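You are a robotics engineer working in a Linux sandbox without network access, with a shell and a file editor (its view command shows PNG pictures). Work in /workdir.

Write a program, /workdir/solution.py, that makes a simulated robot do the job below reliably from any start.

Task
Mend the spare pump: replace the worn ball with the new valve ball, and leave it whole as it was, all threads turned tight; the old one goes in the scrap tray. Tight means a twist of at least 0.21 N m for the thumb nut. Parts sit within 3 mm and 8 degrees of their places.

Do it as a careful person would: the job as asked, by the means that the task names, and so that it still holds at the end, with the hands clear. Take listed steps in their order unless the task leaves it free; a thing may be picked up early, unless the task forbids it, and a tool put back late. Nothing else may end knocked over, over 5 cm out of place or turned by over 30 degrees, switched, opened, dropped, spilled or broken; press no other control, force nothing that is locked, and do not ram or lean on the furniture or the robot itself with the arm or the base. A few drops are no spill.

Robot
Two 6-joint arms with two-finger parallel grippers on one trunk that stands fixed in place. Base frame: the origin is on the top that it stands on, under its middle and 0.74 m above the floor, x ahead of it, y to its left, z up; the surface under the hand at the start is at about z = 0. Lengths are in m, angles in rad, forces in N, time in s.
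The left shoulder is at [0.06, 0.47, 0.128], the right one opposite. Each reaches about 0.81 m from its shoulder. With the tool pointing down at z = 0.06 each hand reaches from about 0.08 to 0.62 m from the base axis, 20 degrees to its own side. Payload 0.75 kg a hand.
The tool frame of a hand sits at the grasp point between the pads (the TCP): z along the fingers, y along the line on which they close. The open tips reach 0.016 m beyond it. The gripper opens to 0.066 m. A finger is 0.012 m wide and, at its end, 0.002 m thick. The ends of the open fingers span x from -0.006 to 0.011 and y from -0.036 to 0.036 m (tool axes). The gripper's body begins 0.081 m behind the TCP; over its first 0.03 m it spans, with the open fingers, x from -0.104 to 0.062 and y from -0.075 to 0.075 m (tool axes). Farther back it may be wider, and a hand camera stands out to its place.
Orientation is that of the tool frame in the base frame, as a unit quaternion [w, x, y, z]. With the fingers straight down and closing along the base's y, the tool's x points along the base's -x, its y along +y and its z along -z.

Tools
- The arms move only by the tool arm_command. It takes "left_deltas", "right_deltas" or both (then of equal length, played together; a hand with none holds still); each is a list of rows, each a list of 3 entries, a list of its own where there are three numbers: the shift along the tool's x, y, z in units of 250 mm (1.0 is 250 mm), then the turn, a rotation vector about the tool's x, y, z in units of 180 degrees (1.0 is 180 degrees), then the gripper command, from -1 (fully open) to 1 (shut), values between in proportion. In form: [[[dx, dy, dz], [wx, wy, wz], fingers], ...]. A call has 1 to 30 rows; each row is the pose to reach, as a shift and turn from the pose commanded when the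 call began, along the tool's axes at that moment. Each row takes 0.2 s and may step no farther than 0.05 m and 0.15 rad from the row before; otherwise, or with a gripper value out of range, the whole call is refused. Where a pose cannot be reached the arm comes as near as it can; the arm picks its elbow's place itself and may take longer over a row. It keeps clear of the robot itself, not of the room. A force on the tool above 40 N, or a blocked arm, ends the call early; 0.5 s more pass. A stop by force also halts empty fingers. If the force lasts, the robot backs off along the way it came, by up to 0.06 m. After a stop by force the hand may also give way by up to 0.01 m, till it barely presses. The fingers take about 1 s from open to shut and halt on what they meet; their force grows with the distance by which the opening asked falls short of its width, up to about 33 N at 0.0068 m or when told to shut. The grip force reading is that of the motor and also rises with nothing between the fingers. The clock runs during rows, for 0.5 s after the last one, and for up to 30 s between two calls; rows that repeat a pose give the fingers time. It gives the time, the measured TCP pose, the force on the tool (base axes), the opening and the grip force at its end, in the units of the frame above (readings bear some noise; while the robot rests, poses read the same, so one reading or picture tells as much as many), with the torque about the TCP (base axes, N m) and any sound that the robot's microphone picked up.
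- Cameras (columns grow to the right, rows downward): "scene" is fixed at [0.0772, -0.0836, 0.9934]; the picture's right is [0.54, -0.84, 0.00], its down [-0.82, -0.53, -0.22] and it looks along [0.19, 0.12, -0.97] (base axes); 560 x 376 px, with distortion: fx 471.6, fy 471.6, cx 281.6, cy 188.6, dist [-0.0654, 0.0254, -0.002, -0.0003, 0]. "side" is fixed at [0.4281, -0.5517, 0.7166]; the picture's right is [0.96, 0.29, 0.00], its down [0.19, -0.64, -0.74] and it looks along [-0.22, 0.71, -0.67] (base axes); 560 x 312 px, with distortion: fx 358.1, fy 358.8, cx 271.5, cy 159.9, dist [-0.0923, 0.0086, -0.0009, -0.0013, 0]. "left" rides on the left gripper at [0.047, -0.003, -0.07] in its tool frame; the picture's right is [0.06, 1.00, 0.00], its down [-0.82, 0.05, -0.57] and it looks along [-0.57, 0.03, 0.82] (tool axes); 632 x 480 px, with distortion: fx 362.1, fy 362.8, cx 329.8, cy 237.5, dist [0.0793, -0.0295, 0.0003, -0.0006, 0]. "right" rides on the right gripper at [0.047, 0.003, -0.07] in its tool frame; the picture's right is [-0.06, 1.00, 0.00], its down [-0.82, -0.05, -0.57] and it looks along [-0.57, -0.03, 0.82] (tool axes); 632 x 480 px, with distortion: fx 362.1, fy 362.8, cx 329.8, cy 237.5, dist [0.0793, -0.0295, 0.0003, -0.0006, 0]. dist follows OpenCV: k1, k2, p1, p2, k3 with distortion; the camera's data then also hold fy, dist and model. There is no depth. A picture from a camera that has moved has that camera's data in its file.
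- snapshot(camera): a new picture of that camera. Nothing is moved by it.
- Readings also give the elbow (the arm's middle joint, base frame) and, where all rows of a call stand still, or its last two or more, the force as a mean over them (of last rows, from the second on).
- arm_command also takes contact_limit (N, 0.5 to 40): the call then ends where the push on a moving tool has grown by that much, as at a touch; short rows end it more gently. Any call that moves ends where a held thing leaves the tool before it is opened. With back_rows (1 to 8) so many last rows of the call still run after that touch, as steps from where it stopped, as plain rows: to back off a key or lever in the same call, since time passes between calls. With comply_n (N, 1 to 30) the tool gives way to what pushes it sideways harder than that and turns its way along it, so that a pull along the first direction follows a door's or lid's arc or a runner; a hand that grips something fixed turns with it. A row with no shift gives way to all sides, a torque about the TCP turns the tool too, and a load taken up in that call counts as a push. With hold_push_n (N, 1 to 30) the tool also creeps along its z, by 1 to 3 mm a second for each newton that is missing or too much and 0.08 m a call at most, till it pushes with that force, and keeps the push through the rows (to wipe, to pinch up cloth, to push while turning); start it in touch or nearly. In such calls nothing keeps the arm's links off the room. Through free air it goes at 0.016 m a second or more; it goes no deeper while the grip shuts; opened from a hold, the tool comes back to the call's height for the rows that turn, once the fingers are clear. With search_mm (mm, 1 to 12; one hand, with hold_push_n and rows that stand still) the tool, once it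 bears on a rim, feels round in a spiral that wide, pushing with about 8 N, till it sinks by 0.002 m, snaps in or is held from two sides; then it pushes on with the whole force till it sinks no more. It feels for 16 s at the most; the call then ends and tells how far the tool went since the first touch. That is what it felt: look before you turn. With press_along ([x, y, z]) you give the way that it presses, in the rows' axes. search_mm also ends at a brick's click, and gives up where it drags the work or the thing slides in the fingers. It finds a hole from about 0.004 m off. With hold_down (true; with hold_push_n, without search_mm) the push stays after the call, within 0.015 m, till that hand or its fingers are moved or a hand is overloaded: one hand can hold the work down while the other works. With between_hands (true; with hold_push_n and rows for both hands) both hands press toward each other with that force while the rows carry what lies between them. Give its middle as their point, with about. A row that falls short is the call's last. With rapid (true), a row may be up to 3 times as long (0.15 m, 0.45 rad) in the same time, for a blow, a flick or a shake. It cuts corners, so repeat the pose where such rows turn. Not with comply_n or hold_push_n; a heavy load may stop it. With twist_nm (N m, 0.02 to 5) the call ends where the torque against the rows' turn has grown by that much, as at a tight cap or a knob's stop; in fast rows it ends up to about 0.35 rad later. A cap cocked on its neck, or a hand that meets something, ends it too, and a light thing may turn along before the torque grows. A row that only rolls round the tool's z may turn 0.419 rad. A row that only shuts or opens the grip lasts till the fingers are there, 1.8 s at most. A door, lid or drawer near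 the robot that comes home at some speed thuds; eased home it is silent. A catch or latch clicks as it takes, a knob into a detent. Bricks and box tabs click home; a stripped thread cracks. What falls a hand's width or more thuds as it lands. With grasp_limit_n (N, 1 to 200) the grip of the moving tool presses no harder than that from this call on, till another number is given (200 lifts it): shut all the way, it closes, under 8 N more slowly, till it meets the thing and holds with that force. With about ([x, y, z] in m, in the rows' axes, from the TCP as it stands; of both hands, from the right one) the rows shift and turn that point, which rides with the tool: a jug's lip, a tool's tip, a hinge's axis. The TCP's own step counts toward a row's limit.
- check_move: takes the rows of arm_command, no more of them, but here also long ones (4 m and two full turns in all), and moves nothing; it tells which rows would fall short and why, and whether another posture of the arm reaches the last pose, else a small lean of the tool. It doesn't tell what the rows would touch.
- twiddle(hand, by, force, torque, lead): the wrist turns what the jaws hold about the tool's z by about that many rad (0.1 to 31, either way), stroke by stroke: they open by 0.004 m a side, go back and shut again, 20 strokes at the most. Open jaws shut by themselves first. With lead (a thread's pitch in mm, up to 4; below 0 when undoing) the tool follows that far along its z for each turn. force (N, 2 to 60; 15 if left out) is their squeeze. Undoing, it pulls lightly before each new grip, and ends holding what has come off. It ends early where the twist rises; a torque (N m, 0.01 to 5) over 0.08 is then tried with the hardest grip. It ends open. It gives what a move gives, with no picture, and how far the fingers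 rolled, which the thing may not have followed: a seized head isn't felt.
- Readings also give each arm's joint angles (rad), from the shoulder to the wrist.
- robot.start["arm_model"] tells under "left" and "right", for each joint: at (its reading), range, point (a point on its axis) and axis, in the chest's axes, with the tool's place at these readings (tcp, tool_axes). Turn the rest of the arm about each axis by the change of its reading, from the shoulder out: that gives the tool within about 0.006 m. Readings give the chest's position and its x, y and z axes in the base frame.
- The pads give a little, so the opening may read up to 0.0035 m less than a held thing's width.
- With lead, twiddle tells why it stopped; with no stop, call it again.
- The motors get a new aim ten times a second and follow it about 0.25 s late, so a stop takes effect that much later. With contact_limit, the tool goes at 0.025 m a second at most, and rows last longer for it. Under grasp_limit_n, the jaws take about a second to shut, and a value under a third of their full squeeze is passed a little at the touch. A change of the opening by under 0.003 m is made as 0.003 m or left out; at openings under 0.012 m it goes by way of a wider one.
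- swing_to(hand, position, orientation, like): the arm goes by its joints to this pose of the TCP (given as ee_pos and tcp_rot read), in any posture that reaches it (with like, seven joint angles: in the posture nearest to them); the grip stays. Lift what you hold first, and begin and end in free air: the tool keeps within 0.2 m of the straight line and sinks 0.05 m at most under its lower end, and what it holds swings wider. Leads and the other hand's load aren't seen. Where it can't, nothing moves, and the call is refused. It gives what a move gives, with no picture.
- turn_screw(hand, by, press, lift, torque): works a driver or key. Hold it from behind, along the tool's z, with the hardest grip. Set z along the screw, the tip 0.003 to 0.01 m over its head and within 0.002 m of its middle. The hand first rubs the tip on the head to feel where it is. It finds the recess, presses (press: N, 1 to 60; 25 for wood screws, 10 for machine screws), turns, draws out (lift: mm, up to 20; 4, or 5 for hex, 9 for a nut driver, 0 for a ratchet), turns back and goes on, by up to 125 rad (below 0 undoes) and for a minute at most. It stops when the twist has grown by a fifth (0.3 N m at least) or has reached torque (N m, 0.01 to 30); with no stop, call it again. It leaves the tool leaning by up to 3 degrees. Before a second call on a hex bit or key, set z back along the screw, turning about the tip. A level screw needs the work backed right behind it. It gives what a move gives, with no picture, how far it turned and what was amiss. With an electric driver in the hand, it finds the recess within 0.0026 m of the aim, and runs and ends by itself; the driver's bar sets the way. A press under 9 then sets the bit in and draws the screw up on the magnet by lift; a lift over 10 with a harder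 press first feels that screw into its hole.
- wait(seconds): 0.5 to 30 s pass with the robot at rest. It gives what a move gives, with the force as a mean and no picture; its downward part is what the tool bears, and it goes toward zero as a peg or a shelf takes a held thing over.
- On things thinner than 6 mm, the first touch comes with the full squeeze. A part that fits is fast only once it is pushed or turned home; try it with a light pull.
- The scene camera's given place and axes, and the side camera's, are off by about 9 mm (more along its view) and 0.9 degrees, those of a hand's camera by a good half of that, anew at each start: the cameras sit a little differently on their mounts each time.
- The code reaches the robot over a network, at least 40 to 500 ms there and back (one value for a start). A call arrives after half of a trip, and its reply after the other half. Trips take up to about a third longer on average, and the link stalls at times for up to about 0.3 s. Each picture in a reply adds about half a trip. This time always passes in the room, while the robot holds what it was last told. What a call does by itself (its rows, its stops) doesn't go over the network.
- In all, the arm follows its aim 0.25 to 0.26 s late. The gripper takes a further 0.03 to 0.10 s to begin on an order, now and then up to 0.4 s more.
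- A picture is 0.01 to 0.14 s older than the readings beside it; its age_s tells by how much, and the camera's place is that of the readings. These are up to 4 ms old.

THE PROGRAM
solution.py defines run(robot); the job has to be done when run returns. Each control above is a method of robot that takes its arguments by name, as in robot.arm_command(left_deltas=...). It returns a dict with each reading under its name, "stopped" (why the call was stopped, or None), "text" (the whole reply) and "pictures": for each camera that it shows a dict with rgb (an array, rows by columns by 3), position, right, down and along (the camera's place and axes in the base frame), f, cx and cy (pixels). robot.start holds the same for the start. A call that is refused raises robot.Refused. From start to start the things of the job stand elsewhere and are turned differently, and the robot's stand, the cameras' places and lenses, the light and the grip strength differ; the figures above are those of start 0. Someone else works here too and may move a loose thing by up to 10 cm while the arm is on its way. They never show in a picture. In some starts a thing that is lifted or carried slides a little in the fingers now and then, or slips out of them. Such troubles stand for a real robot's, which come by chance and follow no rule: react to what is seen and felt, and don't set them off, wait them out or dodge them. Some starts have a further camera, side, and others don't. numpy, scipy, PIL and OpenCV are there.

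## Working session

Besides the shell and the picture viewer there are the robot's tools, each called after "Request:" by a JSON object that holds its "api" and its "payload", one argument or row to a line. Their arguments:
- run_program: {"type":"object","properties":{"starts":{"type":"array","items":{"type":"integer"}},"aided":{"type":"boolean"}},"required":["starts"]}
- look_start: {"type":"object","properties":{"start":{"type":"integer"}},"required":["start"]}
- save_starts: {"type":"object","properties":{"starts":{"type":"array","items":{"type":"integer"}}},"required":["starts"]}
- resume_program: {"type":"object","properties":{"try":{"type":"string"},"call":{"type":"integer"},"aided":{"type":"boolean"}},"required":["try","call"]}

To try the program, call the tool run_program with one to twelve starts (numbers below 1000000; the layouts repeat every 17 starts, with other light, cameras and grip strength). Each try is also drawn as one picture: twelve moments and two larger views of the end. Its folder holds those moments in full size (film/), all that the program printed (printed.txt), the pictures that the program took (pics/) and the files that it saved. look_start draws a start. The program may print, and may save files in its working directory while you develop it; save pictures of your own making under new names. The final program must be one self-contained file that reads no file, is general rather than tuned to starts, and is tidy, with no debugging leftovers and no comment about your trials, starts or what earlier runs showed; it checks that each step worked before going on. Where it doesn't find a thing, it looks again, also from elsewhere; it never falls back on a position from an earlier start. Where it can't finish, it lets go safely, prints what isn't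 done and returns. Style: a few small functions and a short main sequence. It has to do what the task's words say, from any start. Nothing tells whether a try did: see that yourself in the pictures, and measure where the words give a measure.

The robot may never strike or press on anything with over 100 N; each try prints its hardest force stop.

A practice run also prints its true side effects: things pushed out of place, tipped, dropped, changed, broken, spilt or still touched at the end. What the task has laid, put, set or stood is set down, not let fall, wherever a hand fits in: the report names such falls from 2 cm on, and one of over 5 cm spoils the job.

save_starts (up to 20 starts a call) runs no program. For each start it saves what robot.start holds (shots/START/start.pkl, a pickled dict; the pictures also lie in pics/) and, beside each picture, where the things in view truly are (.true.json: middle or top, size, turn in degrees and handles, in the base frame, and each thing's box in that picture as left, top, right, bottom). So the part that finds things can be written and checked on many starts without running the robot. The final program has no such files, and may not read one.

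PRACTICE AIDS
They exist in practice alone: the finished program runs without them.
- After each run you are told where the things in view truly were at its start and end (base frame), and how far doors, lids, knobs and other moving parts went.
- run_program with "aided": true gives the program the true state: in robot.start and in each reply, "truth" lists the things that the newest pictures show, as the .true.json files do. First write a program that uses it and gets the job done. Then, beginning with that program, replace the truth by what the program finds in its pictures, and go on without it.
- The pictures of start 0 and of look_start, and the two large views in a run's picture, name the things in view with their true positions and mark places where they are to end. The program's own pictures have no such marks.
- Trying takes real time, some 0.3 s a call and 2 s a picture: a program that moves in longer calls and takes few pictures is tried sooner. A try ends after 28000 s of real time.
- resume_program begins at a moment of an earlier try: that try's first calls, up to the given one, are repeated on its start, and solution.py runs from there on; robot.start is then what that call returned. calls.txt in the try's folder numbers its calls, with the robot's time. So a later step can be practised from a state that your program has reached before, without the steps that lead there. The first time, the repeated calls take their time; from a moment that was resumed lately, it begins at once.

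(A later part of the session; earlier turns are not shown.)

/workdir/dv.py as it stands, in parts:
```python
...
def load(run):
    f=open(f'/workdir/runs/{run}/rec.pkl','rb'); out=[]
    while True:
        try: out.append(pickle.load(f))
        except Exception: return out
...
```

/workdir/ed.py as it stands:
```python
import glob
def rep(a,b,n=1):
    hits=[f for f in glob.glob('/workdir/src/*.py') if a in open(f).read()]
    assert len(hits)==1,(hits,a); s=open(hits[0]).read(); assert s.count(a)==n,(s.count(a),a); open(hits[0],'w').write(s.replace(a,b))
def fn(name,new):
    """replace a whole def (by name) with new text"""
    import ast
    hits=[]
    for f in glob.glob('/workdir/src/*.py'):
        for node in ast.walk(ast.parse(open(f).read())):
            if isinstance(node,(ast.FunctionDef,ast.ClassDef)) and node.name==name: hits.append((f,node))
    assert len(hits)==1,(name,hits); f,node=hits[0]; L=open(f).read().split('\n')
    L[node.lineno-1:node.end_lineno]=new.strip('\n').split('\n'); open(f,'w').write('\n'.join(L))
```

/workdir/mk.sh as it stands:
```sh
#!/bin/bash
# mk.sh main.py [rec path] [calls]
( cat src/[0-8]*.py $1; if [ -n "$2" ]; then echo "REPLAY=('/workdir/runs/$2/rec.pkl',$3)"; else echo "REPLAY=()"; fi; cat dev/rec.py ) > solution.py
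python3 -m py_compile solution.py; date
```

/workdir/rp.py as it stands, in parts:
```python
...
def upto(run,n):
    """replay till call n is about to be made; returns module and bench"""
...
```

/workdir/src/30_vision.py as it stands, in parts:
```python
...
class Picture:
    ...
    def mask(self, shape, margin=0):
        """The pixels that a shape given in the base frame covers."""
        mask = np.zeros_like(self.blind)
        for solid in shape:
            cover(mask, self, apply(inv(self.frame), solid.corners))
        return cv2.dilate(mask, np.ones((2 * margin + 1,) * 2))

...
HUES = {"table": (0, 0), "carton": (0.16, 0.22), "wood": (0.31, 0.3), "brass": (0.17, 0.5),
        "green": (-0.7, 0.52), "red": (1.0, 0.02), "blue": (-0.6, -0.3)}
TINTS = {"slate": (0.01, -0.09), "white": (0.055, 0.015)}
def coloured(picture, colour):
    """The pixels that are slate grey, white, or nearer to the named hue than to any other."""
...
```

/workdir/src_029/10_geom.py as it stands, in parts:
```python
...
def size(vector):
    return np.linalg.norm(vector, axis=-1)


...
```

```bash
cd /workdir && cat t48.py; cat t47.py; cat rp.py
```

```text
import sys,pickle,numpy as np,rp
from rp import *
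prep=rp.prepare
def p2(r):
    S=prep(r); lk=S.looks
    def looks(p,shape,colour):
        inside=(p.mask(shape)>p.blind)&(p.rgb.min(2)<228); g=p.rgb[inside,1]; h=p.hue[inside]
        print(S.REC.n,lk(p,shape,colour),np.median(h,0).round(2),np.median(h[g>=np.median(g)],0).round(2),np.median(h[g>=np.percentile(g,67)],0).round(2)); return lk(p,shape,colour)
    S.looks=lambda *a: (sys.__stdout__.write(''),)and (lambda: (setattr(sys,'stdout',sys.__stdout__),looks(*a))[1])(); return S
rp.prepare=p2
upto('029_start17',81)
# first sight of the pump with a displaced belief
import sys,pickle,glob,re,time,numpy as np,importlib.util
spec=importlib.util.spec_from_file_location('S','solution.py'); S=importlib.util.module_from_spec(spec); spec.loader.exec_module(S)
F=[]; S.say=lambda *a:None; S.DEBUG=lambda p,sh,f,s,i: F.append(s)
rng=np.random.default_rng(int(sys.argv[1]))
for run in sys.argv[2:]:
    f=open(f'{run}/rec.pkl','rb'); R=[pickle.load(f) for _ in range(17)]
    b=S.Bench(type('R',(),dict(start=R[0]))); got={}; k=0
    T=[t for t in __import__('json').load(open(glob.glob(f"shots/{int(run.split('start')[1])%17}/pics/*scene.true.json")[0]))['things'] if t['name']=='manifold'][0]['centre']; T=np.array(T)*(1,1,0)
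    for name,kw,r in R[1:]:
        if name!='snapshot':
            for a in b.arms: a.note(r)
        elif kw['camera'] in('left','right'):
            a=b.arms[kw['camera']=='right']; d=r['pictures'][a.side]
            if abs(a.read[1,3])>.35:
                p=S.Picture(d); m,s=S.camera_mount(p,a.mount,a.width); a.mount,a.cast=m,p.cast
            elif a.side not in got:
                got[a.side]=1; a.robot=type('R',(),dict(snapshot=staticmethod(lambda camera:r))); res=[]
                for j in range(4):
                    an=rng.uniform(0,6.3); off=np.array([np.cos(an),np.sin(an),0])*.055
                    if run.endswith('t17') and j==0: off=np.array([.04,.016,0])
                    a.error[:]=0; b.stand_pump(S.pose(T+off)); F.clear()
                    try: b.sight(a,a.look(),(.02,.06)); res.append(f"{((b.pump[:3,3]-a.error_at(a.read)[:3]-T)*1000).round()} {F[-1]:.2f}/{len(F)}")
                    except S.Mishap: res.append(f'FAIL {F[-1]:.2f}')
                print(run[9:],a.side,*res,flush=True)
"""rp.py run [from-call] : replay a run offline with solution.py; collects fits"""
import sys,pickle,numpy as np,importlib.util,os,io,contextlib
from dv import load,draw,mont,cv2
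def replay(run,src='solution.py',quiet=True):
    spec=importlib.util.spec_from_file_location('S',src); S=importlib.util.module_from_spec(spec); spec.loader.exec_module(S)
    S.REPLAY=(f'/workdir/runs/{run}/rec.pkl',10**6); S.fits=[]
    S.DEBUG=lambda p,sh,f,s,i: S.fits.append((S.REC.n,p,sh,f,s))
    with contextlib.redirect_stdout(io.StringIO()) as out: S.run(None)
    S.out=out.getvalue(); return S
def show(fits,cols=3,scale=1,crop=None):
    ims=[]
    for n,p,sh,f,s in fits:
        im=draw(p,[(sh,f)] if f is not None else [],scale,True)
        if crop: im=im[int(crop[1]*scale):int(crop[3]*scale),int(crop[0]*scale):int(crop[2]*scale)].copy()
        cv2.putText(im,f'{n} {s:.2f}',(5,25),0,.8,(0,255,255),2); ims.append(im)
    mont(ims,cols)
def prepare(run,src=None):
    """module ready to replay a (stress) run"""
    import re
    spec=importlib.util.spec_from_file_location('S',src or f'runs/{run}/solution.py'); S=importlib.util.module_from_spec(spec); spec.loader.exec_module(S)
    S.REPLAY=(f'/workdir/runs/{run}/rec.pkl',10**6); S.DEBUG=lambda *a:None
    L=open(f'runs/{run}/log.txt').read(); drops={int(n) for n in re.findall(r'#(\d+) \S+ DROP (?!detour)',L)}
    if hasattr(S,'_send'):
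        def send(self,changes,**o):
            if S.REC.n+1 in drops:
                rows=list(S.REC.old[S.REC.n+1][1].values())[0]; self.note(self.robot.arm_command())
                self.aim=self.aim@S.pose(np.array(rows[-1][0])*.25,np.array(rows[-1][1])*np.pi)
                return S._send(self,[np.zeros(6)])
            S._send(self,changes,**o)
        S.Arm.send=send
    return S
class Halt(BaseException): pass
def upto(run,n):
    """replay till call n is about to be made; returns module and bench"""
    S=prepare(run); B=[]; init=S.Bench.__init__
    def i2(s,r): init(s,r); B.append(s)
    S.Bench.__init__=i2; ga=S.Rec.__getattr__
    def g2(s,name):
        if s.n+1>=n: raise Halt
        return ga(s,name)
    S.Rec.__getattr__=g2
    with contextlib.redirect_stdout(io.StringIO()), contextlib.suppress(Halt): S.run(None)
    return S,B[0]
```

```bash
cd /workdir && cat > t49.py <<'P'
import sys,pickle,numpy as np,rp
from rp import *
prep=rp.prepare; OUT=[]
def p2(r):
    S=prep(r); lk=S.looks
    def looks(p,shape,colour):
        inside=(p.mask(shape)>p.blind)&(p.rgb.min(2)<228); red=S.coloured(p,'red')
        h=p.hue[inside&~red]
        print(S.REC.n,lk(p,shape,colour),np.median(p.hue[inside],0).round(2),'nonred share',round(len(h)/inside.sum(),2),np.median(h,0).round(2) if len(h) else None,'brass share',S.coloured(p,'brass')[inside].mean().round(2),file=sys.__stdout__)
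        OUT.append((S.REC.n,p.hue[inside],p.rgb[inside])); return lk(p,shape,colour)
    S.looks=looks; return S
rp.prepare=p2
upto('029_start17',120)
pickle.dump(OUT,open('tmp_looks17.pkl','wb'))
P
OMP_NUM_THREADS=1 timeout 500 python3 t49.py
```

```text
69 False [ 0.01 -0.08] nonred share 1.0 [ 0.01 -0.08] brass share 0.0
69 False [0.88 0.51] nonred share 0.4 [0.27 0.56] brass share 0.34
69 False [0.45 0.58] nonred share 0.71 [0.28 0.57] brass share 0.58
69 True [0.38 0.59] nonred share 0.73 [0.26 0.57] brass share 0.63
69 True [0.41 0.59] nonred share 0.76 [0.29 0.57] brass share 0.6
72 False [0.95 0.63] nonred share 0.46 [0.29 0.58] brass share 0.37
72 False [0.96 0.63] nonred share 0.46 [0.29 0.58] brass share 0.37
72 False [0.95 0.63] nonred share 0.46 [0.29 0.58] brass share 0.37
75 False [0.46 0.6 ] nonred share 0.68 [0.28 0.58] brass share 0.56
75 False [0.46 0.6 ] nonred share 0.68 [0.28 0.58] brass share 0.57
75 False [0.64 0.57] nonred share 0.56 [0.26 0.57] brass share 0.48
75 False [0.8  0.57] nonred share 0.52 [0.28 0.58] brass share 0.44
77 True [0.32 0.59] nonred share 0.85 [0.3  0.59] brass share 0.73
80 False [0.99 0.64] nonred share 0.44 [0.29 0.58] brass share 0.37
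80 False [0.99 0.64] nonred share 0.44 [0.29 0.58] brass share 0.37
80 False [0.76 0.62] nonred share 0.52 [0.29 0.58] brass share 0.43
80 False [0.99 0.64] nonred share 0.44 [0.29 0.58] brass share 0.37
80 False [0.87 0.6 ] nonred share 0.47 [0.29 0.58] brass share 0.38
83 False [0.78 0.61] nonred share 0.52 [0.3  0.54] brass share 0.43
83 False [1.01 0.61] nonred share 0.46 [0.28 0.54] brass share 0.39
83 False [0.77 0.61] nonred share 0.52 [0.3  0.54] brass share 0.43
83 False [1.01 0.6 ] nonred share 0.45 [0.28 0.54] brass share 0.38
88 True [0.28 0.58] nonred share 0.98 [0.27 0.58] brass share 0.85
90 False [0.96 0.63] nonred share 0.45 [0.3  0.57] brass share 0.36
90 False [0.96 0.63] nonred share 0.45 [0.3  0.57] brass share 0.36
90 False [0.96 0.63] nonred share 0.45 [0.3  0.57] brass share 0.36
93 False [ 0.03 -0.03] nonred share 1.0 [ 0.03 -0.03] brass share 0.3
103 False [0.9 0.6] nonred share 0.45 [0.43 0.56] brass share 0.25
103 False [ 0.01 -0.08] nonred share 1.0 [ 0.01 -0.08] brass share 0.0
103 False [0.89 0.62] nonred share 0.48 [0.44 0.55] brass share 0.26
103 False [0.9 0.6] nonred share 0.43 [0.43 0.56] brass share 0.25
103 False [0.9  0.61] nonred share 0.45 [0.43 0.56] brass share 0.25
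103 False [0.88 0.62] nonred share 0.49 [0.44 0.55] brass share 0.26
103 False [0.81 0.53] nonred share 0.55 [0.39 0.54] brass share 0.31
103 False [0.89 0.61] nonred share 0.47 [0.42 0.55] brass share 0.28
103 False [0.78 0.55] nonred share 0.58 [0.43 0.55] brass share 0.32
103 False [0.89 0.6 ] nonred share 0.47 [0.45 0.55] brass share 0.25
110 False [ 0.04 -0.  ] nonred share 1.0 [ 0.04 -0.  ] brass share 0.32
110 False [ 0.04 -0.02] nonred share 1.0 [ 0.04 -0.02] brass share 0.31
110 False [ 0.04 -0.02] nonred share 1.0 [ 0.04 -0.02] brass share 0.29
114 False [ 0.06 -0.03] nonred share 1.0 [ 0.06 -0.03] brass share 0.27
114 False [ 0.02 -0.04] nonred share 1.0 [ 0.02 -0.04] brass share 0.25
114 False [ 0.02 -0.02] nonred share 1.0 [ 0.02 -0.02] brass share 0.26
```

```bash
cd /workdir && python3 - <<'P'
import pickle,numpy as np
for n,h,rgb in pickle.load(open('tmp_looks17.pkl','rb'))[::2]:
    o=h[h[:,0]<0.65]; print(n,round(len(o)/len(h),2),np.median(o,0).round(2),np.linalg.norm(np.median(o,0)-(.17,.5))<.253)
P
python3 - <<'P'
from ed import *
fn('looks','''def looks(picture, shape, colour):
    """Whether most of what shows of a shape given in the base frame has a colour, glare and mirrored red aside."""
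    hues = picture.hue[(picture.mask(shape) > picture.blind) & (picture.rgb.min(2) < 228)]
    own, hue = hues[hues[:, 0] < 0.65 * HUES["red"][0]], (HUES | TINTS)[colour]
    return len(own) > len(hues) / 4 and size(np.median(own, 0) - hue) < 0.015 + 0.45 * size(hue)
''')
P
./mk.sh dev/m1.py; time OMP_NUM_THREADS=1 timeout 570 python3 t24.py | grep -v ^TP
```

```text
69 1.0 [ 0.01 -0.08] False
69 0.6 [0.25 0.56] True
69 0.64 [0.25 0.56] True
72 0.4 [0.27 0.57] True
75 0.59 [0.25 0.57] True
75 0.5 [0.24 0.57] True
77 0.77 [0.27 0.58] True
80 0.39 [0.27 0.57] True
80 0.39 [0.27 0.57] True
83 0.45 [0.27 0.54] True
83 0.46 [0.27 0.54] True
88 0.91 [0.24 0.58] True
90 0.39 [0.27 0.57] True
93 1.0 [ 0.03 -0.03] False
103 1.0 [ 0.01 -0.08] False
103 0.3 [0.32 0.53] True
103 0.34 [0.33 0.53] True
103 0.34 [0.32 0.53] True
103 0.33 [0.34 0.53] True
110 1.0 [ 0.04 -0.02] False
114 1.0 [ 0.06 -0.03] False
114 1.0 [ 0.02 -0.02] False
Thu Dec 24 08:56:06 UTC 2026
Counter({('nut', 'TP'): 85, ('cage', 'TP'): 63, ('nut', 'TN'): 47, ('manifold', 'TP'): 42, ('manifold', 'TN'): 35, ('cage', 'TN'): 26, ('ball', 'TP'): 23, ('nut', 'FN'): 9, ('cage', 'FN'): 7, ('nut', 'ORI'): 5, ('manifold', 'FN'): 1, ('nut', 'FP'): 1, ('cage', 'FP'): 1}) cpu [1.5965 4.1625 7.251 ]
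ORI 106 380 left nut 0.78 0.86 0.85 [0.21 0.57] 0.31
ORI 127 69 left nut 0.85 0.87 0.95 [0.21 0.58] 0.31
ORI 117 736 right nut 0.75 0.84 1.11 [0.2  0.54] 0.3
FP 117 739 right nut 0.81 0.95 0.76 [0.21 0.64] 0.12
ORI 117 774 right nut 0.88 0.81 0.88 [0.2 0.6] 0.41
FP 121 213 cage 0.66 0.54 1.11 [ 0.04 -0.02] 0.31
ORI 130 515 left nut 0.86 0.86 0.86 [0.22 0.6 ] 0.18
FN ['117:248right nut', '117:263right nut', '127:531cage', '128:243manifold', '130:231cage', '130:233cage', '111:388cage', '111:451cage', '111:456cage', '117:401cage', '117:617left nut', '117:818right nut', '117:827right nut', '117:836right nut', '117:845right nut', '117:854right nut', '128:709right nut']
real	6m5.820s
user	11m57.368s
sys	0m3.355s
```

Request:
{"api": "run_program", "payload": {
  "starts": [17,220,221,222,223,224,225,226,227,228,229,230]
}}

```text
start 17: the program ran to its end; ended at 945 s after 607 calls; force stops 0; side effects: none; picture: runs/030_start17/film.png
truly, at the start (base frame, m): valve ball middle [0.373, 0.061, 0.011], turned 163.0 degrees; manifold middle [0.285, 0.01, 0.122], turned -90.0 degrees; thumb nut middle [0.285, 0.12, 0.11], turned -90.0 degrees; thumb nut middle [0.285, -0.1, 0.11], turned -90.0 degrees; pump scrap top [0.26, 0.187, 0.004], turned -161.0 degrees; scrap tray middle [0.26, 0.187, 0.015], turned -161.0 degrees; ball rest middle [0.365, -0.24, 0.006], turned -90.0 degrees; leaflet middle [0.586, 0.027, 0.133], turned -83.0 degrees
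truly, at the end (base frame, m): manifold middle [0.285, 0.011, 0.122], turned -90.0 degrees; thumb nut middle [0.285, 0.12, 0.11], turned -134.0 degrees; thumb nut middle [0.285, -0.1, 0.11], turned -24.0 degrees; worn ball middle [0.258, 0.183, 0.015], turned -101.0 degrees; pump scrap top [0.261, 0.184, 0.004], turned -161.0 degrees; ball rest middle [0.365, -0.24, 0.006], turned -90.0 degrees; scrap tray middle [0.261, 0.184, 0.015], turned -161.0 degrees; sealed spares carton middle [0.645, -0.355, 0.015], turned -94.0 degrees; sealed spares carton middle [0.645, 0.375, 0.015], turned -84.0 degrees
Mishap: the right nut slipped out of the fingers.
The pump is mended.
wall 1227 cpu 59 09:23:42

start 220: the program ran to its end; ended at 759 s after 601 calls; force stops 0; side effects: none; picture: runs/030_start220/film.png
truly, at the start (base frame, m): valve ball middle [0.267, -0.15, 0.011], turned -164.0 degrees; manifold middle [0.185, -0.04, 0.122], turned -90.0 degrees; thumb nut middle [0.185, 0.07, 0.11], turned -90.0 degrees; thumb nut middle [0.185, -0.15, 0.11], turned -90.0 degrees; pump scrap top [0.214, 0.192, 0.004], turned -21.0 degrees; leaflet middle [0.487, -0.096, 0.133], turned -94.0 degrees; sealed lacquer tin middle [0.555, 0.49, 0.039], turned -45.0 degrees; ball rest middle [0.265, -0.29, 0.006], turned -90.0 degrees; sealed spares carton middle [0.545, 0.325, 0.015], turned -84.0 degrees; sealed spares carton middle [0.545, -0.405, 0.015], turned -94.0 degrees; scrap tray middle [0.214, 0.192, 0.015], turned -21.0 degrees
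truly, at the end (base frame, m): valve ball middle [0.185, -0.085, 0.108], turned 110.0 degrees; manifold middle [0.185, -0.039, 0.122], turned -90.0 degrees; thumb nut middle [0.185, 0.07, 0.11], turned -111.0 degrees; thumb nut middle [0.185, -0.15, 0.11], turned -115.0 degrees; worn ball middle [0.21, 0.194, 0.015], turned 50.0 degrees; pump scrap top [0.215, 0.19, 0.004], turned -21.0 degrees; ball rest middle [0.265, -0.29, 0.006], turned -90.0 degrees; scrap tray middle [0.215, 0.19, 0.015], turned -21.0 degrees; sealed spares carton middle [0.545, -0.405, 0.015], turned -94.0 degrees; sealed lacquer tin middle [0.555, 0.49, 0.039], turned -45.0 degrees; sealed spares carton middle [0.545, 0.325, 0.015], turned -84.0 degrees; painted swatch middle [0.565, -0.56, 0.009], turned -120.0 degrees; leaflet middle [0.487, -0.096, 0.133], turned -94.0 degrees
The pump is mended.
wall 1076 cpu 42 09:20:47

start 221: the program ran to its end; ended at 749 s after 597 calls; force stops 0; side effects: none; picture: runs/030_start221/film.png
truly, at the start (base frame, m): valve ball middle [0.373, 0.061, 0.011], turned 163.0 degrees; manifold middle [0.285, 0.01, 0.122], turned -90.0 degrees; thumb nut middle [0.285, 0.12, 0.11], turned -90.0 degrees; thumb nut middle [0.285, -0.1, 0.11], turned -90.0 degrees; pump scrap top [0.26, 0.187, 0.004], turned -161.0 degrees; scrap tray middle [0.26, 0.187, 0.015], turned -161.0 degrees; ball rest middle [0.365, -0.24, 0.006], turned -90.0 degrees; leaflet middle [0.586, 0.027, 0.133], turned -83.0 degrees
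truly, at the end (base frame, m): valve ball middle [0.285, -0.035, 0.108], turned -137.0 degrees; manifold middle [0.286, 0.01, 0.122], turned -90.0 degrees; thumb nut middle [0.285, 0.12, 0.11], turned -150.0 degrees; thumb nut middle [0.285, -0.1, 0.11], turned -110.0 degrees; worn ball middle [0.263, 0.182, 0.015], turned -101.0 degrees; pump scrap top [0.262, 0.184, 0.004], turned -161.0 degrees; ball rest middle [0.365, -0.24, 0.006], turned -90.0 degrees; scrap tray middle [0.262, 0.184, 0.015], turned -161.0 degrees; sealed spares carton middle [0.645, -0.355, 0.015], turned -94.0 degrees; sealed spares carton middle [0.645, 0.375, 0.015], turned -84.0 degrees
The pump is mended.
wall 1057 cpu 40 09:20:29

start 222: the program ran to its end; ended at 786 s after 608 calls; force stops 0; side effects: none; picture: runs/030_start222/film.png
truly, at the start (base frame, m): valve ball middle [0.384, -0.111, 0.011], turned 86.0 degrees; manifold middle [0.285, -0.04, 0.122], turned -90.0 degrees; thumb nut middle [0.285, 0.07, 0.11], turned -90.0 degrees; thumb nut middle [0.285, -0.15, 0.11], turned -90.0 degrees; pump scrap top [0.372, 0.185, 0.004], turned -109.0 degrees; scrap tray middle [0.372, 0.185, 0.015], turned -109.0 degrees; ball rest middle [0.365, -0.29, 0.006], turned -90.0 degrees; leaflet middle [0.595, -0.002, 0.133], turned -83.0 degrees
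truly, at the end (base frame, m): valve ball middle [0.285, -0.085, 0.108], turned 14.0 degrees; manifold middle [0.286, -0.039, 0.122], turned -90.0 degrees; thumb nut middle [0.285, 0.07, 0.11], turned -143.0 degrees; thumb nut middle [0.285, -0.15, 0.11], turned -104.0 degrees; worn ball middle [0.369, 0.19, 0.015], turned 97.0 degrees; pump scrap top [0.373, 0.185, 0.004], turned -109.0 degrees; ball rest middle [0.365, -0.29, 0.006], turned -90.0 degrees; scrap tray middle [0.373, 0.185, 0.015], turned -109.0 degrees; sealed spares carton middle [0.645, -0.405, 0.015], turned -94.0 degrees; sealed lacquer tin middle [0.655, 0.49, 0.039], turned -45.0 degrees
Mishap: the manifold slipped out of the fingers.
The pump is mended.
wall 1106 cpu 57 09:21:17

start 223: the program ran to its end; ended at 880 s after 635 calls; force stops 0; side effects: none; picture: runs/030_start223/film.png
truly, at the start (base frame, m): valve ball middle [0.379, 0.056, 0.011], turned -167.0 degrees; manifold middle [0.285, -0.04, 0.122], turned -90.0 degrees; thumb nut middle [0.285, 0.07, 0.11], turned -90.0 degrees; thumb nut middle [0.285, -0.15, 0.11], turned -90.0 degrees; pump scrap top [0.321, 0.213, 0.004], turned 69.0 degrees; scrap tray middle [0.321, 0.213, 0.015], turned 69.0 degrees; ball rest middle [0.365, -0.29, 0.006], turned -90.0 degrees; leaflet middle [0.551, -0.064, 0.133], turned -97.0 degrees
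truly, at the end (base frame, m): manifold middle [0.284, -0.041, 0.122], turned -90.0 degrees; thumb nut middle [0.285, 0.07, 0.11], turned -161.0 degrees; thumb nut middle [0.285, -0.15, 0.11], turned -125.0 degrees; worn ball middle [0.323, 0.221, 0.015], turned 111.0 degrees; pump scrap top [0.321, 0.213, 0.004], turned 69.0 degrees; ball rest middle [0.365, -0.29, 0.006], turned -90.0 degrees; scrap tray middle [0.321, 0.213, 0.015], turned 69.0 degrees; sealed spares carton middle [0.645, -0.405, 0.015], turned -94.0 degrees; sealed lacquer tin middle [0.655, 0.49, 0.039], turned -45.0 degrees
The pump is mended.
wall 1169 cpu 41 09:23:14

start 224: the program ran to its end; ended at 986 s after 627 calls; force stops 0; side effects: none; picture: runs/030_start224/film.png
truly, at the start (base frame, m): valve ball middle [0.195, -0.158, 0.011], turned -2.0 degrees; manifold middle [0.285, -0.04, 0.122], turned -90.0 degrees; thumb nut middle [0.285, 0.07, 0.11], turned -90.0 degrees; thumb nut middle [0.285, -0.15, 0.11], turned -90.0 degrees; pump scrap top [0.32, 0.238, 0.004], turned -71.0 degrees; ball rest middle [0.365, -0.29, 0.006], turned -90.0 degrees; scrap tray middle [0.32, 0.238, 0.015], turned -71.0 degrees; leaflet middle [0.603, -0.008, 0.133], turned -85.0 degrees
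truly, at the end (base frame, m): valve ball middle [0.285, -0.084, 0.108], turned -82.0 degrees; manifold middle [0.285, -0.039, 0.122], turned -90.0 degrees; thumb nut middle [0.285, 0.07, 0.11], turned -150.0 degrees; thumb nut middle [0.285, -0.15, 0.11], turned -114.0 degrees; worn ball middle [0.322, 0.239, 0.015], turned 145.0 degrees; pump scrap top [0.322, 0.237, 0.004], turned -71.0 degrees; ball rest middle [0.365, -0.29, 0.006], turned -90.0 degrees; scrap tray middle [0.322, 0.237, 0.015], turned -71.0 degrees; sealed spares carton middle [0.645, -0.405, 0.015], turned -94.0 degrees; sealed lacquer tin middle [0.655, 0.49, 0.039], turned -45.0 degrees
The pump is mended.
wall 1244 cpu 41 09:23:57

start 225: the program ran to its end; ended at 812 s after 643 calls; force stops 0; side effects: none; picture: runs/030_start225/film.png
truly, at the start (base frame, m): valve ball middle [0.393, 0.041, 0.011], turned 95.0 degrees; manifold middle [0.235, 0.01, 0.122], turned -90.0 degrees; thumb nut middle [0.235, 0.12, 0.11], turned -90.0 degrees; thumb nut middle [0.235, -0.1, 0.11], turned -90.0 degrees; pump scrap top [0.293, 0.223, 0.004], turned -62.0 degrees; scrap tray middle [0.293, 0.223, 0.015], turned -62.0 degrees; ball rest middle [0.315, -0.24, 0.006], turned -90.0 degrees; leaflet middle [0.536, 0.063, 0.133], turned -90.0 degrees
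truly, at the end (base frame, m): valve ball middle [0.235, -0.035, 0.108], turned 109.0 degrees; manifold middle [0.234, 0.011, 0.122], turned -90.0 degrees; thumb nut middle [0.235, 0.12, 0.11], turned -154.0 degrees; thumb nut middle [0.235, -0.1, 0.11], turned -107.0 degrees; worn ball middle [0.291, 0.226, 0.015], turned 15.0 degrees; pump scrap top [0.294, 0.223, 0.004], turned -62.0 degrees; ball rest middle [0.315, -0.24, 0.006], turned -90.0 degrees; scrap tray middle [0.294, 0.223, 0.015], turned -62.0 degrees; sealed spares carton middle [0.595, -0.355, 0.015], turned -94.0 degrees; sealed spares carton middle [0.595, 0.375, 0.015], turned -84.0 degrees; sealed lacquer tin middle [0.605, 0.54, 0.039], turned -45.0 degrees; painted swatch middle [0.615, -0.51, 0.009], turned -120.0 degrees
Mishap: the manifold does not go into its place.
The pump is mended.
wall 1167 cpu 44 09:22:40

start 226: the program ran to its end; ended at 896 s after 613 calls; force stops 0; side effects: none; picture: runs/030_start226/film.png
truly, at the start (base frame, m): valve ball middle [0.137, -0.198, 0.011], turned -30.0 degrees; manifold middle [0.185, 0.06, 0.122], turned -90.0 degrees; thumb nut middle [0.185, 0.17, 0.11], turned -90.0 degrees; thumb nut middle [0.185, -0.05, 0.11], turned -90.0 degrees; pump scrap top [0.313, 0.113, 0.004], turned 19.0 degrees; scrap tray middle [0.313, 0.113, 0.015], turned 19.0 degrees; ball rest middle [0.265, -0.19, 0.006], turned -90.0 degrees; leaflet middle [0.517, 0.08, 0.133], turned -94.0 degrees; sealed spares carton middle [0.545, 0.425, 0.015], turned -84.0 degrees; sealed spares carton middle [0.545, -0.305, 0.015], turned -94.0 degrees
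truly, at the end (base frame, m): valve ball middle [0.185, 0.015, 0.108], turned 47.0 degrees; manifold middle [0.184, 0.061, 0.122], turned -90.0 degrees; thumb nut middle [0.185, 0.17, 0.11], turned -133.0 degrees; thumb nut middle [0.185, -0.05, 0.11], turned 175.0 degrees; worn ball middle [0.318, 0.115, 0.015], turned -100.0 degrees; pump scrap top [0.314, 0.112, 0.004], turned 19.0 degrees; ball rest middle [0.265, -0.19, 0.006], turned -90.0 degrees; sealed spares carton middle [0.545, 0.425, 0.015], turned -84.0 degrees; sealed spares carton middle [0.545, -0.305, 0.015], turned -94.0 degrees; painted swatch middle [0.565, -0.46, 0.009], turned -120.0 degrees; sealed lacquer tin middle [0.555, 0.59, 0.039], turned -45.0 degrees; scrap tray middle [0.314, 0.112, 0.015], turned 19.0 degrees; sealed lacquer tin middle [0.555, -0.69, 0.039], turned -113.0 degrees
The pump is mended.
wall 1175 cpu 46 09:22:48

start 227: the program ran to its end; ended at 886 s after 601 calls; force stops 0; side effects: none; picture: runs/030_start227/film.png
truly, at the start (base frame, m): valve ball middle [0.38, -0.078, 0.011], turned -170.0 degrees; manifold middle [0.235, 0.01, 0.122], turned -90.0 degrees; thumb nut middle [0.235, 0.12, 0.11], turned -90.0 degrees; thumb nut middle [0.235, -0.1, 0.11], turned -90.0 degrees; pump scrap top [0.324, 0.236, 0.004], turned 66.0 degrees; scrap tray middle [0.324, 0.236, 0.015], turned 66.0 degrees; ball rest middle [0.315, -0.24, 0.006], turned -90.0 degrees; leaflet middle [0.53, 0.008, 0.133], turned -94.0 degrees
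truly, at the end (base frame, m): valve ball middle [0.235, -0.035, 0.108], turned 174.0 degrees; manifold middle [0.234, 0.011, 0.122], turned -90.0 degrees; thumb nut middle [0.235, 0.12, 0.11], turned -39.0 degrees; thumb nut middle [0.235, -0.1, 0.11], turned -119.0 degrees; worn ball middle [0.331, 0.244, 0.015], turned -42.0 degrees; pump scrap top [0.325, 0.235, 0.004], turned 66.0 degrees; ball rest middle [0.315, -0.24, 0.006], turned -90.0 degrees; scrap tray middle [0.325, 0.235, 0.015], turned 66.0 degrees; sealed spares carton middle [0.595, -0.355, 0.015], turned -94.0 degrees; sealed spares carton middle [0.595, 0.375, 0.015], turned -84.0 degrees; sealed lacquer tin middle [0.605, 0.54, 0.039], turned -45.0 degrees; painted swatch middle [0.615, -0.51, 0.009], turned -120.0 degrees
The pump is mended.
wall 1184 cpu 43 09:23:29

start 228: the program ran to its end; ended at 958 s after 597 calls; force stops 0; side effects: none; picture: runs/030_start228/film.png
truly, at the start (base frame, m): valve ball middle [0.472, -0.304, 0.011], turned -47.0 degrees; manifold middle [0.285, -0.04, 0.122], turned -90.0 degrees; thumb nut middle [0.285, 0.07, 0.11], turned -90.0 degrees; thumb nut middle [0.285, -0.15, 0.11], turned -90.0 degrees; pump scrap top [0.282, 0.188, 0.004], turned -118.0 degrees; scrap tray middle [0.282, 0.188, 0.015], turned -118.0 degrees; ball rest middle [0.365, -0.29, 0.006], turned -90.0 degrees; leaflet middle [0.575, -0.008, 0.133], turned -96.0 degrees
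truly, at the end (base frame, m): valve ball middle [0.284, -0.084, 0.108], turned 30.0 degrees; manifold middle [0.285, -0.039, 0.122], turned -90.0 degrees; thumb nut middle [0.285, 0.07, 0.11], turned -145.0 degrees; thumb nut middle [0.285, -0.15, 0.11], turned -112.0 degrees; worn ball middle [0.278, 0.186, 0.015], turned 104.0 degrees; pump scrap top [0.282, 0.187, 0.004], turned -118.0 degrees; ball rest middle [0.365, -0.29, 0.006], turned -90.0 degrees; scrap tray middle [0.282, 0.187, 0.015], turned -118.0 degrees; sealed spares carton middle [0.645, -0.405, 0.015], turned -94.0 degrees; sealed lacquer tin middle [0.655, 0.49, 0.039], turned -45.0 degrees
The pump is mended.
wall 1203 cpu 41 09:23:48

start 229: the program ran to its end; ended at 812 s after 631 calls; force stops 0; side effects: none; picture: runs/030_start229/film.png
truly, at the start (base frame, m): valve ball middle [0.36, 0.009, 0.011], turned -64.0 degrees; manifold middle [0.235, 0.01, 0.122], turned -90.0 degrees; thumb nut middle [0.235, 0.12, 0.11], turned -90.0 degrees; thumb nut middle [0.235, -0.1, 0.11], turned -90.0 degrees; pump scrap top [0.271, 0.222, 0.004], turned 19.0 degrees; scrap tray middle [0.271, 0.222, 0.015], turned 19.0 degrees; leaflet middle [0.541, -0.01, 0.133], turned -79.0 degrees; ball rest middle [0.315, -0.24, 0.006], turned -90.0 degrees; sealed spares carton middle [0.595, -0.355, 0.015], turned -94.0 degrees; painted swatch middle [0.615, -0.51, 0.009], turned -120.0 degrees
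truly, at the end (base frame, m): valve ball middle [0.235, -0.034, 0.108], turned -158.0 degrees; manifold middle [0.235, 0.011, 0.122], turned -90.0 degrees; thumb nut middle [0.235, 0.12, 0.11], turned -129.0 degrees; thumb nut middle [0.235, -0.1, 0.11], turned -175.0 degrees; worn ball middle [0.269, 0.217, 0.015], turned -56.0 degrees; pump scrap top [0.271, 0.222, 0.004], turned 19.0 degrees; ball rest middle [0.315, -0.24, 0.006], turned -90.0 degrees; scrap tray middle [0.271, 0.222, 0.015], turned 19.0 degrees; sealed spares carton middle [0.595, -0.355, 0.015], turned -94.0 degrees; sealed spares carton middle [0.595, 0.375, 0.015], turned -84.0 degrees; sealed lacquer tin middle [0.605, 0.54, 0.039], turned -45.0 degrees; painted swatch middle [0.615, -0.51, 0.009], turned -120.0 degrees
Mishap: the new ball does not go into its place.
The pump is mended.
wall 1152 cpu 52 09:22:03

start 230: the program ran to its end; ended at 842 s after 609 calls; force stops 0; side effects: none; picture: runs/030_start230/film.png
truly, at the start (base frame, m): valve ball middle [0.326, -0.143, 0.011], turned -38.0 degrees; manifold middle [0.185, 0.06, 0.122], turned -90.0 degrees; thumb nut middle [0.185, 0.17, 0.11], turned -90.0 degrees; thumb nut middle [0.185, -0.05, 0.11], turned -90.0 degrees; pump scrap top [0.325, 0.072, 0.004], turned -65.0 degrees; leaflet middle [0.515, 0.088, 0.133], turned -89.0 degrees; scrap tray middle [0.325, 0.072, 0.015], turned -65.0 degrees; painted swatch middle [0.565, -0.46, 0.009], turned -120.0 degrees; ball rest middle [0.265, -0.19, 0.006], turned -90.0 degrees; sealed spares carton middle [0.545, -0.305, 0.015], turned -94.0 degrees; sealed spares carton middle [0.545, 0.425, 0.015], turned -84.0 degrees; sealed lacquer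 tin middle [0.555, -0.69, 0.039], turned -113.0 degrees
truly, at the end (base frame, m): valve ball middle [0.185, 0.015, 0.108], turned 39.0 degrees; manifold middle [0.185, 0.06, 0.122], turned -91.0 degrees; thumb nut middle [0.185, 0.17, 0.11], turned -112.0 degrees; thumb nut middle [0.185, -0.05, 0.11], turned -108.0 degrees; worn ball middle [0.323, 0.072, 0.015], turned -7.0 degrees; pump scrap top [0.325, 0.072, 0.004], turned -65.0 degrees; ball rest middle [0.265, -0.19, 0.006], turned -90.0 degrees; sealed spares carton middle [0.545, 0.425, 0.015], turned -84.0 degrees; sealed spares carton middle [0.545, -0.305, 0.015], turned -94.0 degrees; painted swatch middle [0.565, -0.46, 0.009], turned -120.0 degrees; sealed lacquer tin middle [0.555, 0.59, 0.039], turned -45.0 degrees; scrap tray middle [0.325, 0.072, 0.015], turned -65.0 degrees; sealed lacquer tin middle [0.555, -0.69, 0.039], turned -113.0 degrees
The pump is mended.
wall 1126 cpu 44 09:22:31
```

```bash
cd /workdir && cp -r src src_030 && cp dev/m1.py dev/m1_030.py; cat sm.sh lg.sh; for s in 222 225 229 17; do echo == $s; grep -n MISHAP runs/030_start$s/log.txt; done; ./sm.sh runs/030* | cut -c1-260 | head -70
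```

```text
#!/bin/bash
# summary of runs (at most 9 lines each)
for r in "$@"; do python3 - $r <<'P'
import re,sys,numpy as np
L=open(sys.argv[1]+'/log.txt').read().split('\n'); fits=[];stuck=[];tight=[];mf=(0,'');out=[];miss=0
for l in L:
    w=l.split()
    if len(w)<3: continue
    t=re.sub(r'\s+',' ',w[0]+' '+' '.join(w[2:])).replace('[ ','[')
    m=re.search(r' f (-?\d+),(-?\d+),(-?\d+)',l)
    if m: mf=max(mf,(round(np.linalg.norm(list(map(int,m.groups())))),t[:110]))
    if w[2]=='fit': fits.append((w[0],int(w[3]),float(w[4])))
    elif w[2]=='hold':
        d=np.array(w[3].split(','),float); a=np.array(w[4].split(','),float)
        if np.linalg.norm(d)>4.5 or np.linalg.norm(a)>4: out.append(t.split('[')[0])
    elif w[2]=='found' and 'NOT' in l: miss+=1
    elif w[2] in('MISHAP','found','Traceback','DROP'): out.append(t[:110])
    elif w[2]=='stuck': stuck.append(w[0]+w[3])
    elif w[2]=='tight':
        x=np.array(re.findall(r'-?\d\.\d*',l.split('tight')[1]),float); tight.append(float(x.max()))
    elif w[2]=='red' and not float(w[4])>.9: out.append(t)
    elif w[2] in('arm_command','swing_to'):
        x=[a for a in eval(l[l.index('['):]) if not re.search('torque grew|so far|since the first touch|it sank|left the tool',a)]
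        x=[a for a in x if 'leant' in a or not a.endswith(' N')]
        if x: out.append((w[0]+' '+'; '.join(x))[:130])
best={}
for n,k,s in fits: best[n,k]=max(best.get((n,k),0),s)
print('==',sys.argv[1][5:],'low',*[f'{n}/{k}:{s}' for (n,k),s in best.items() if s<.66][:6],'F',mf[0],'tight',*tight,'stuck',*stuck,'misses',miss)
for o in out[:9]: print('  ',o)
P
done
#!/bin/bash
# lg.sh run from to [exclude-regex]
awk -v a=$2 -v b=$3 '{n=substr($1,2)+0; if(n>=a&&n<=b){$2="";print}}' runs/$1/log.txt | grep -vE "N.\]$|${4:-zzzz}" | sed 's/  */ /g; s/\[ /[/g' | cut -c1-${5:-330}
== 222
162:#161 232.2 MISHAP the manifold slipped out of the fingers
== 225
486:#383 484.6 MISHAP the manifold does not go into its place
== 229
336:#283 382.7 MISHAP the new ball does not go into its place
== 17
127:#135 239.6 MISHAP the right nut slipped out of the fingers
== 030_start17 low #368/19:0 #372/19:0 F 19 tight 0.43 0.38 0.39 stuck #514right #516right misses 0
   #135 MISHAP the right nut slipped out of the fingers
   #140 found right nut [-31.3 -258. 1.6] tilt [-1.1 -6.5] yaw 149.4
   #252 hold 7.7,-0.4,1.3 -0.0,-0.0,-0.0 
   #254 hold -7.3,0.9,0.1 -0.0,-0.0,-0.0 
== 030_start220 low F 19 tight 0.38 0.42 0.47 stuck misses 0
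== 030_start221 low #260/1:0.65 F 22 tight 0.41 0.38 0.42 stuck #498right #500right misses 0
   #262 hold 6.2,-0.2,1.5 -0.0,0.0,-0.0 
   #264 hold -7.2,0.1,-0.4 0.0,0.0,-0.0 
== 030_start222 low F 21 tight 0.41 0.41 0.38 stuck misses 0
   #161 MISHAP the manifold slipped out of the fingers
   #166 found manifold [0.2 -0.4 87.9] tilt [-0.1 0.1] yaw 0.3
== 030_start223 low F 18 tight 0.38 0.37 0.43 stuck #422left #424left #526right #528right misses 0
== 030_start224 low F 16 tight 0.39 0.43 0.4 stuck misses 0
== 030_start225 low F 19 tight 0.42 0.44 0.42 stuck #378manifold #380manifold #382manifold #383manifold misses 0
   #383 MISHAP the manifold does not go into its place
== 030_start226 low F 19 tight 0.37 0.38 0.41 stuck #374manifold #376manifold misses 0
   #131 DROP detour -0.018666880602729207
   #294 DROP detour 0.009881874232820376
   #481 DROP detour 0.01171527797955909
   #497 DROP detour 0.01793852662907255
== 030_start227 low F 19 tight 0.39 0.38 0.4 stuck #359manifold #361manifold #399left #401left misses 0
== 030_start228 low F 20 tight 0.39 0.4 0.42 stuck misses 0
== 030_start229 low #502/3:0.09 #519/3:0.57 F 20 tight 0.39 0.37 0.38 stuck #278new #280new #282new #283new #301new #303new misses 1
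   #283 MISHAP the new ball does not go into its place
   #510 found right nut [14.7 -193.1 -2.2] tilt [-0.4 -2.1] yaw 0.5
   #521 hold 0.9,0.6,-0.0 -1.5,4.0,0.3 
== 030_start230 low F 18 tight 0.39 0.39 0.42 stuck #405left #407left misses 0
   #198 DROP detour 0.020484320618933648
   #292 DROP detour 0.003387369922866014
```

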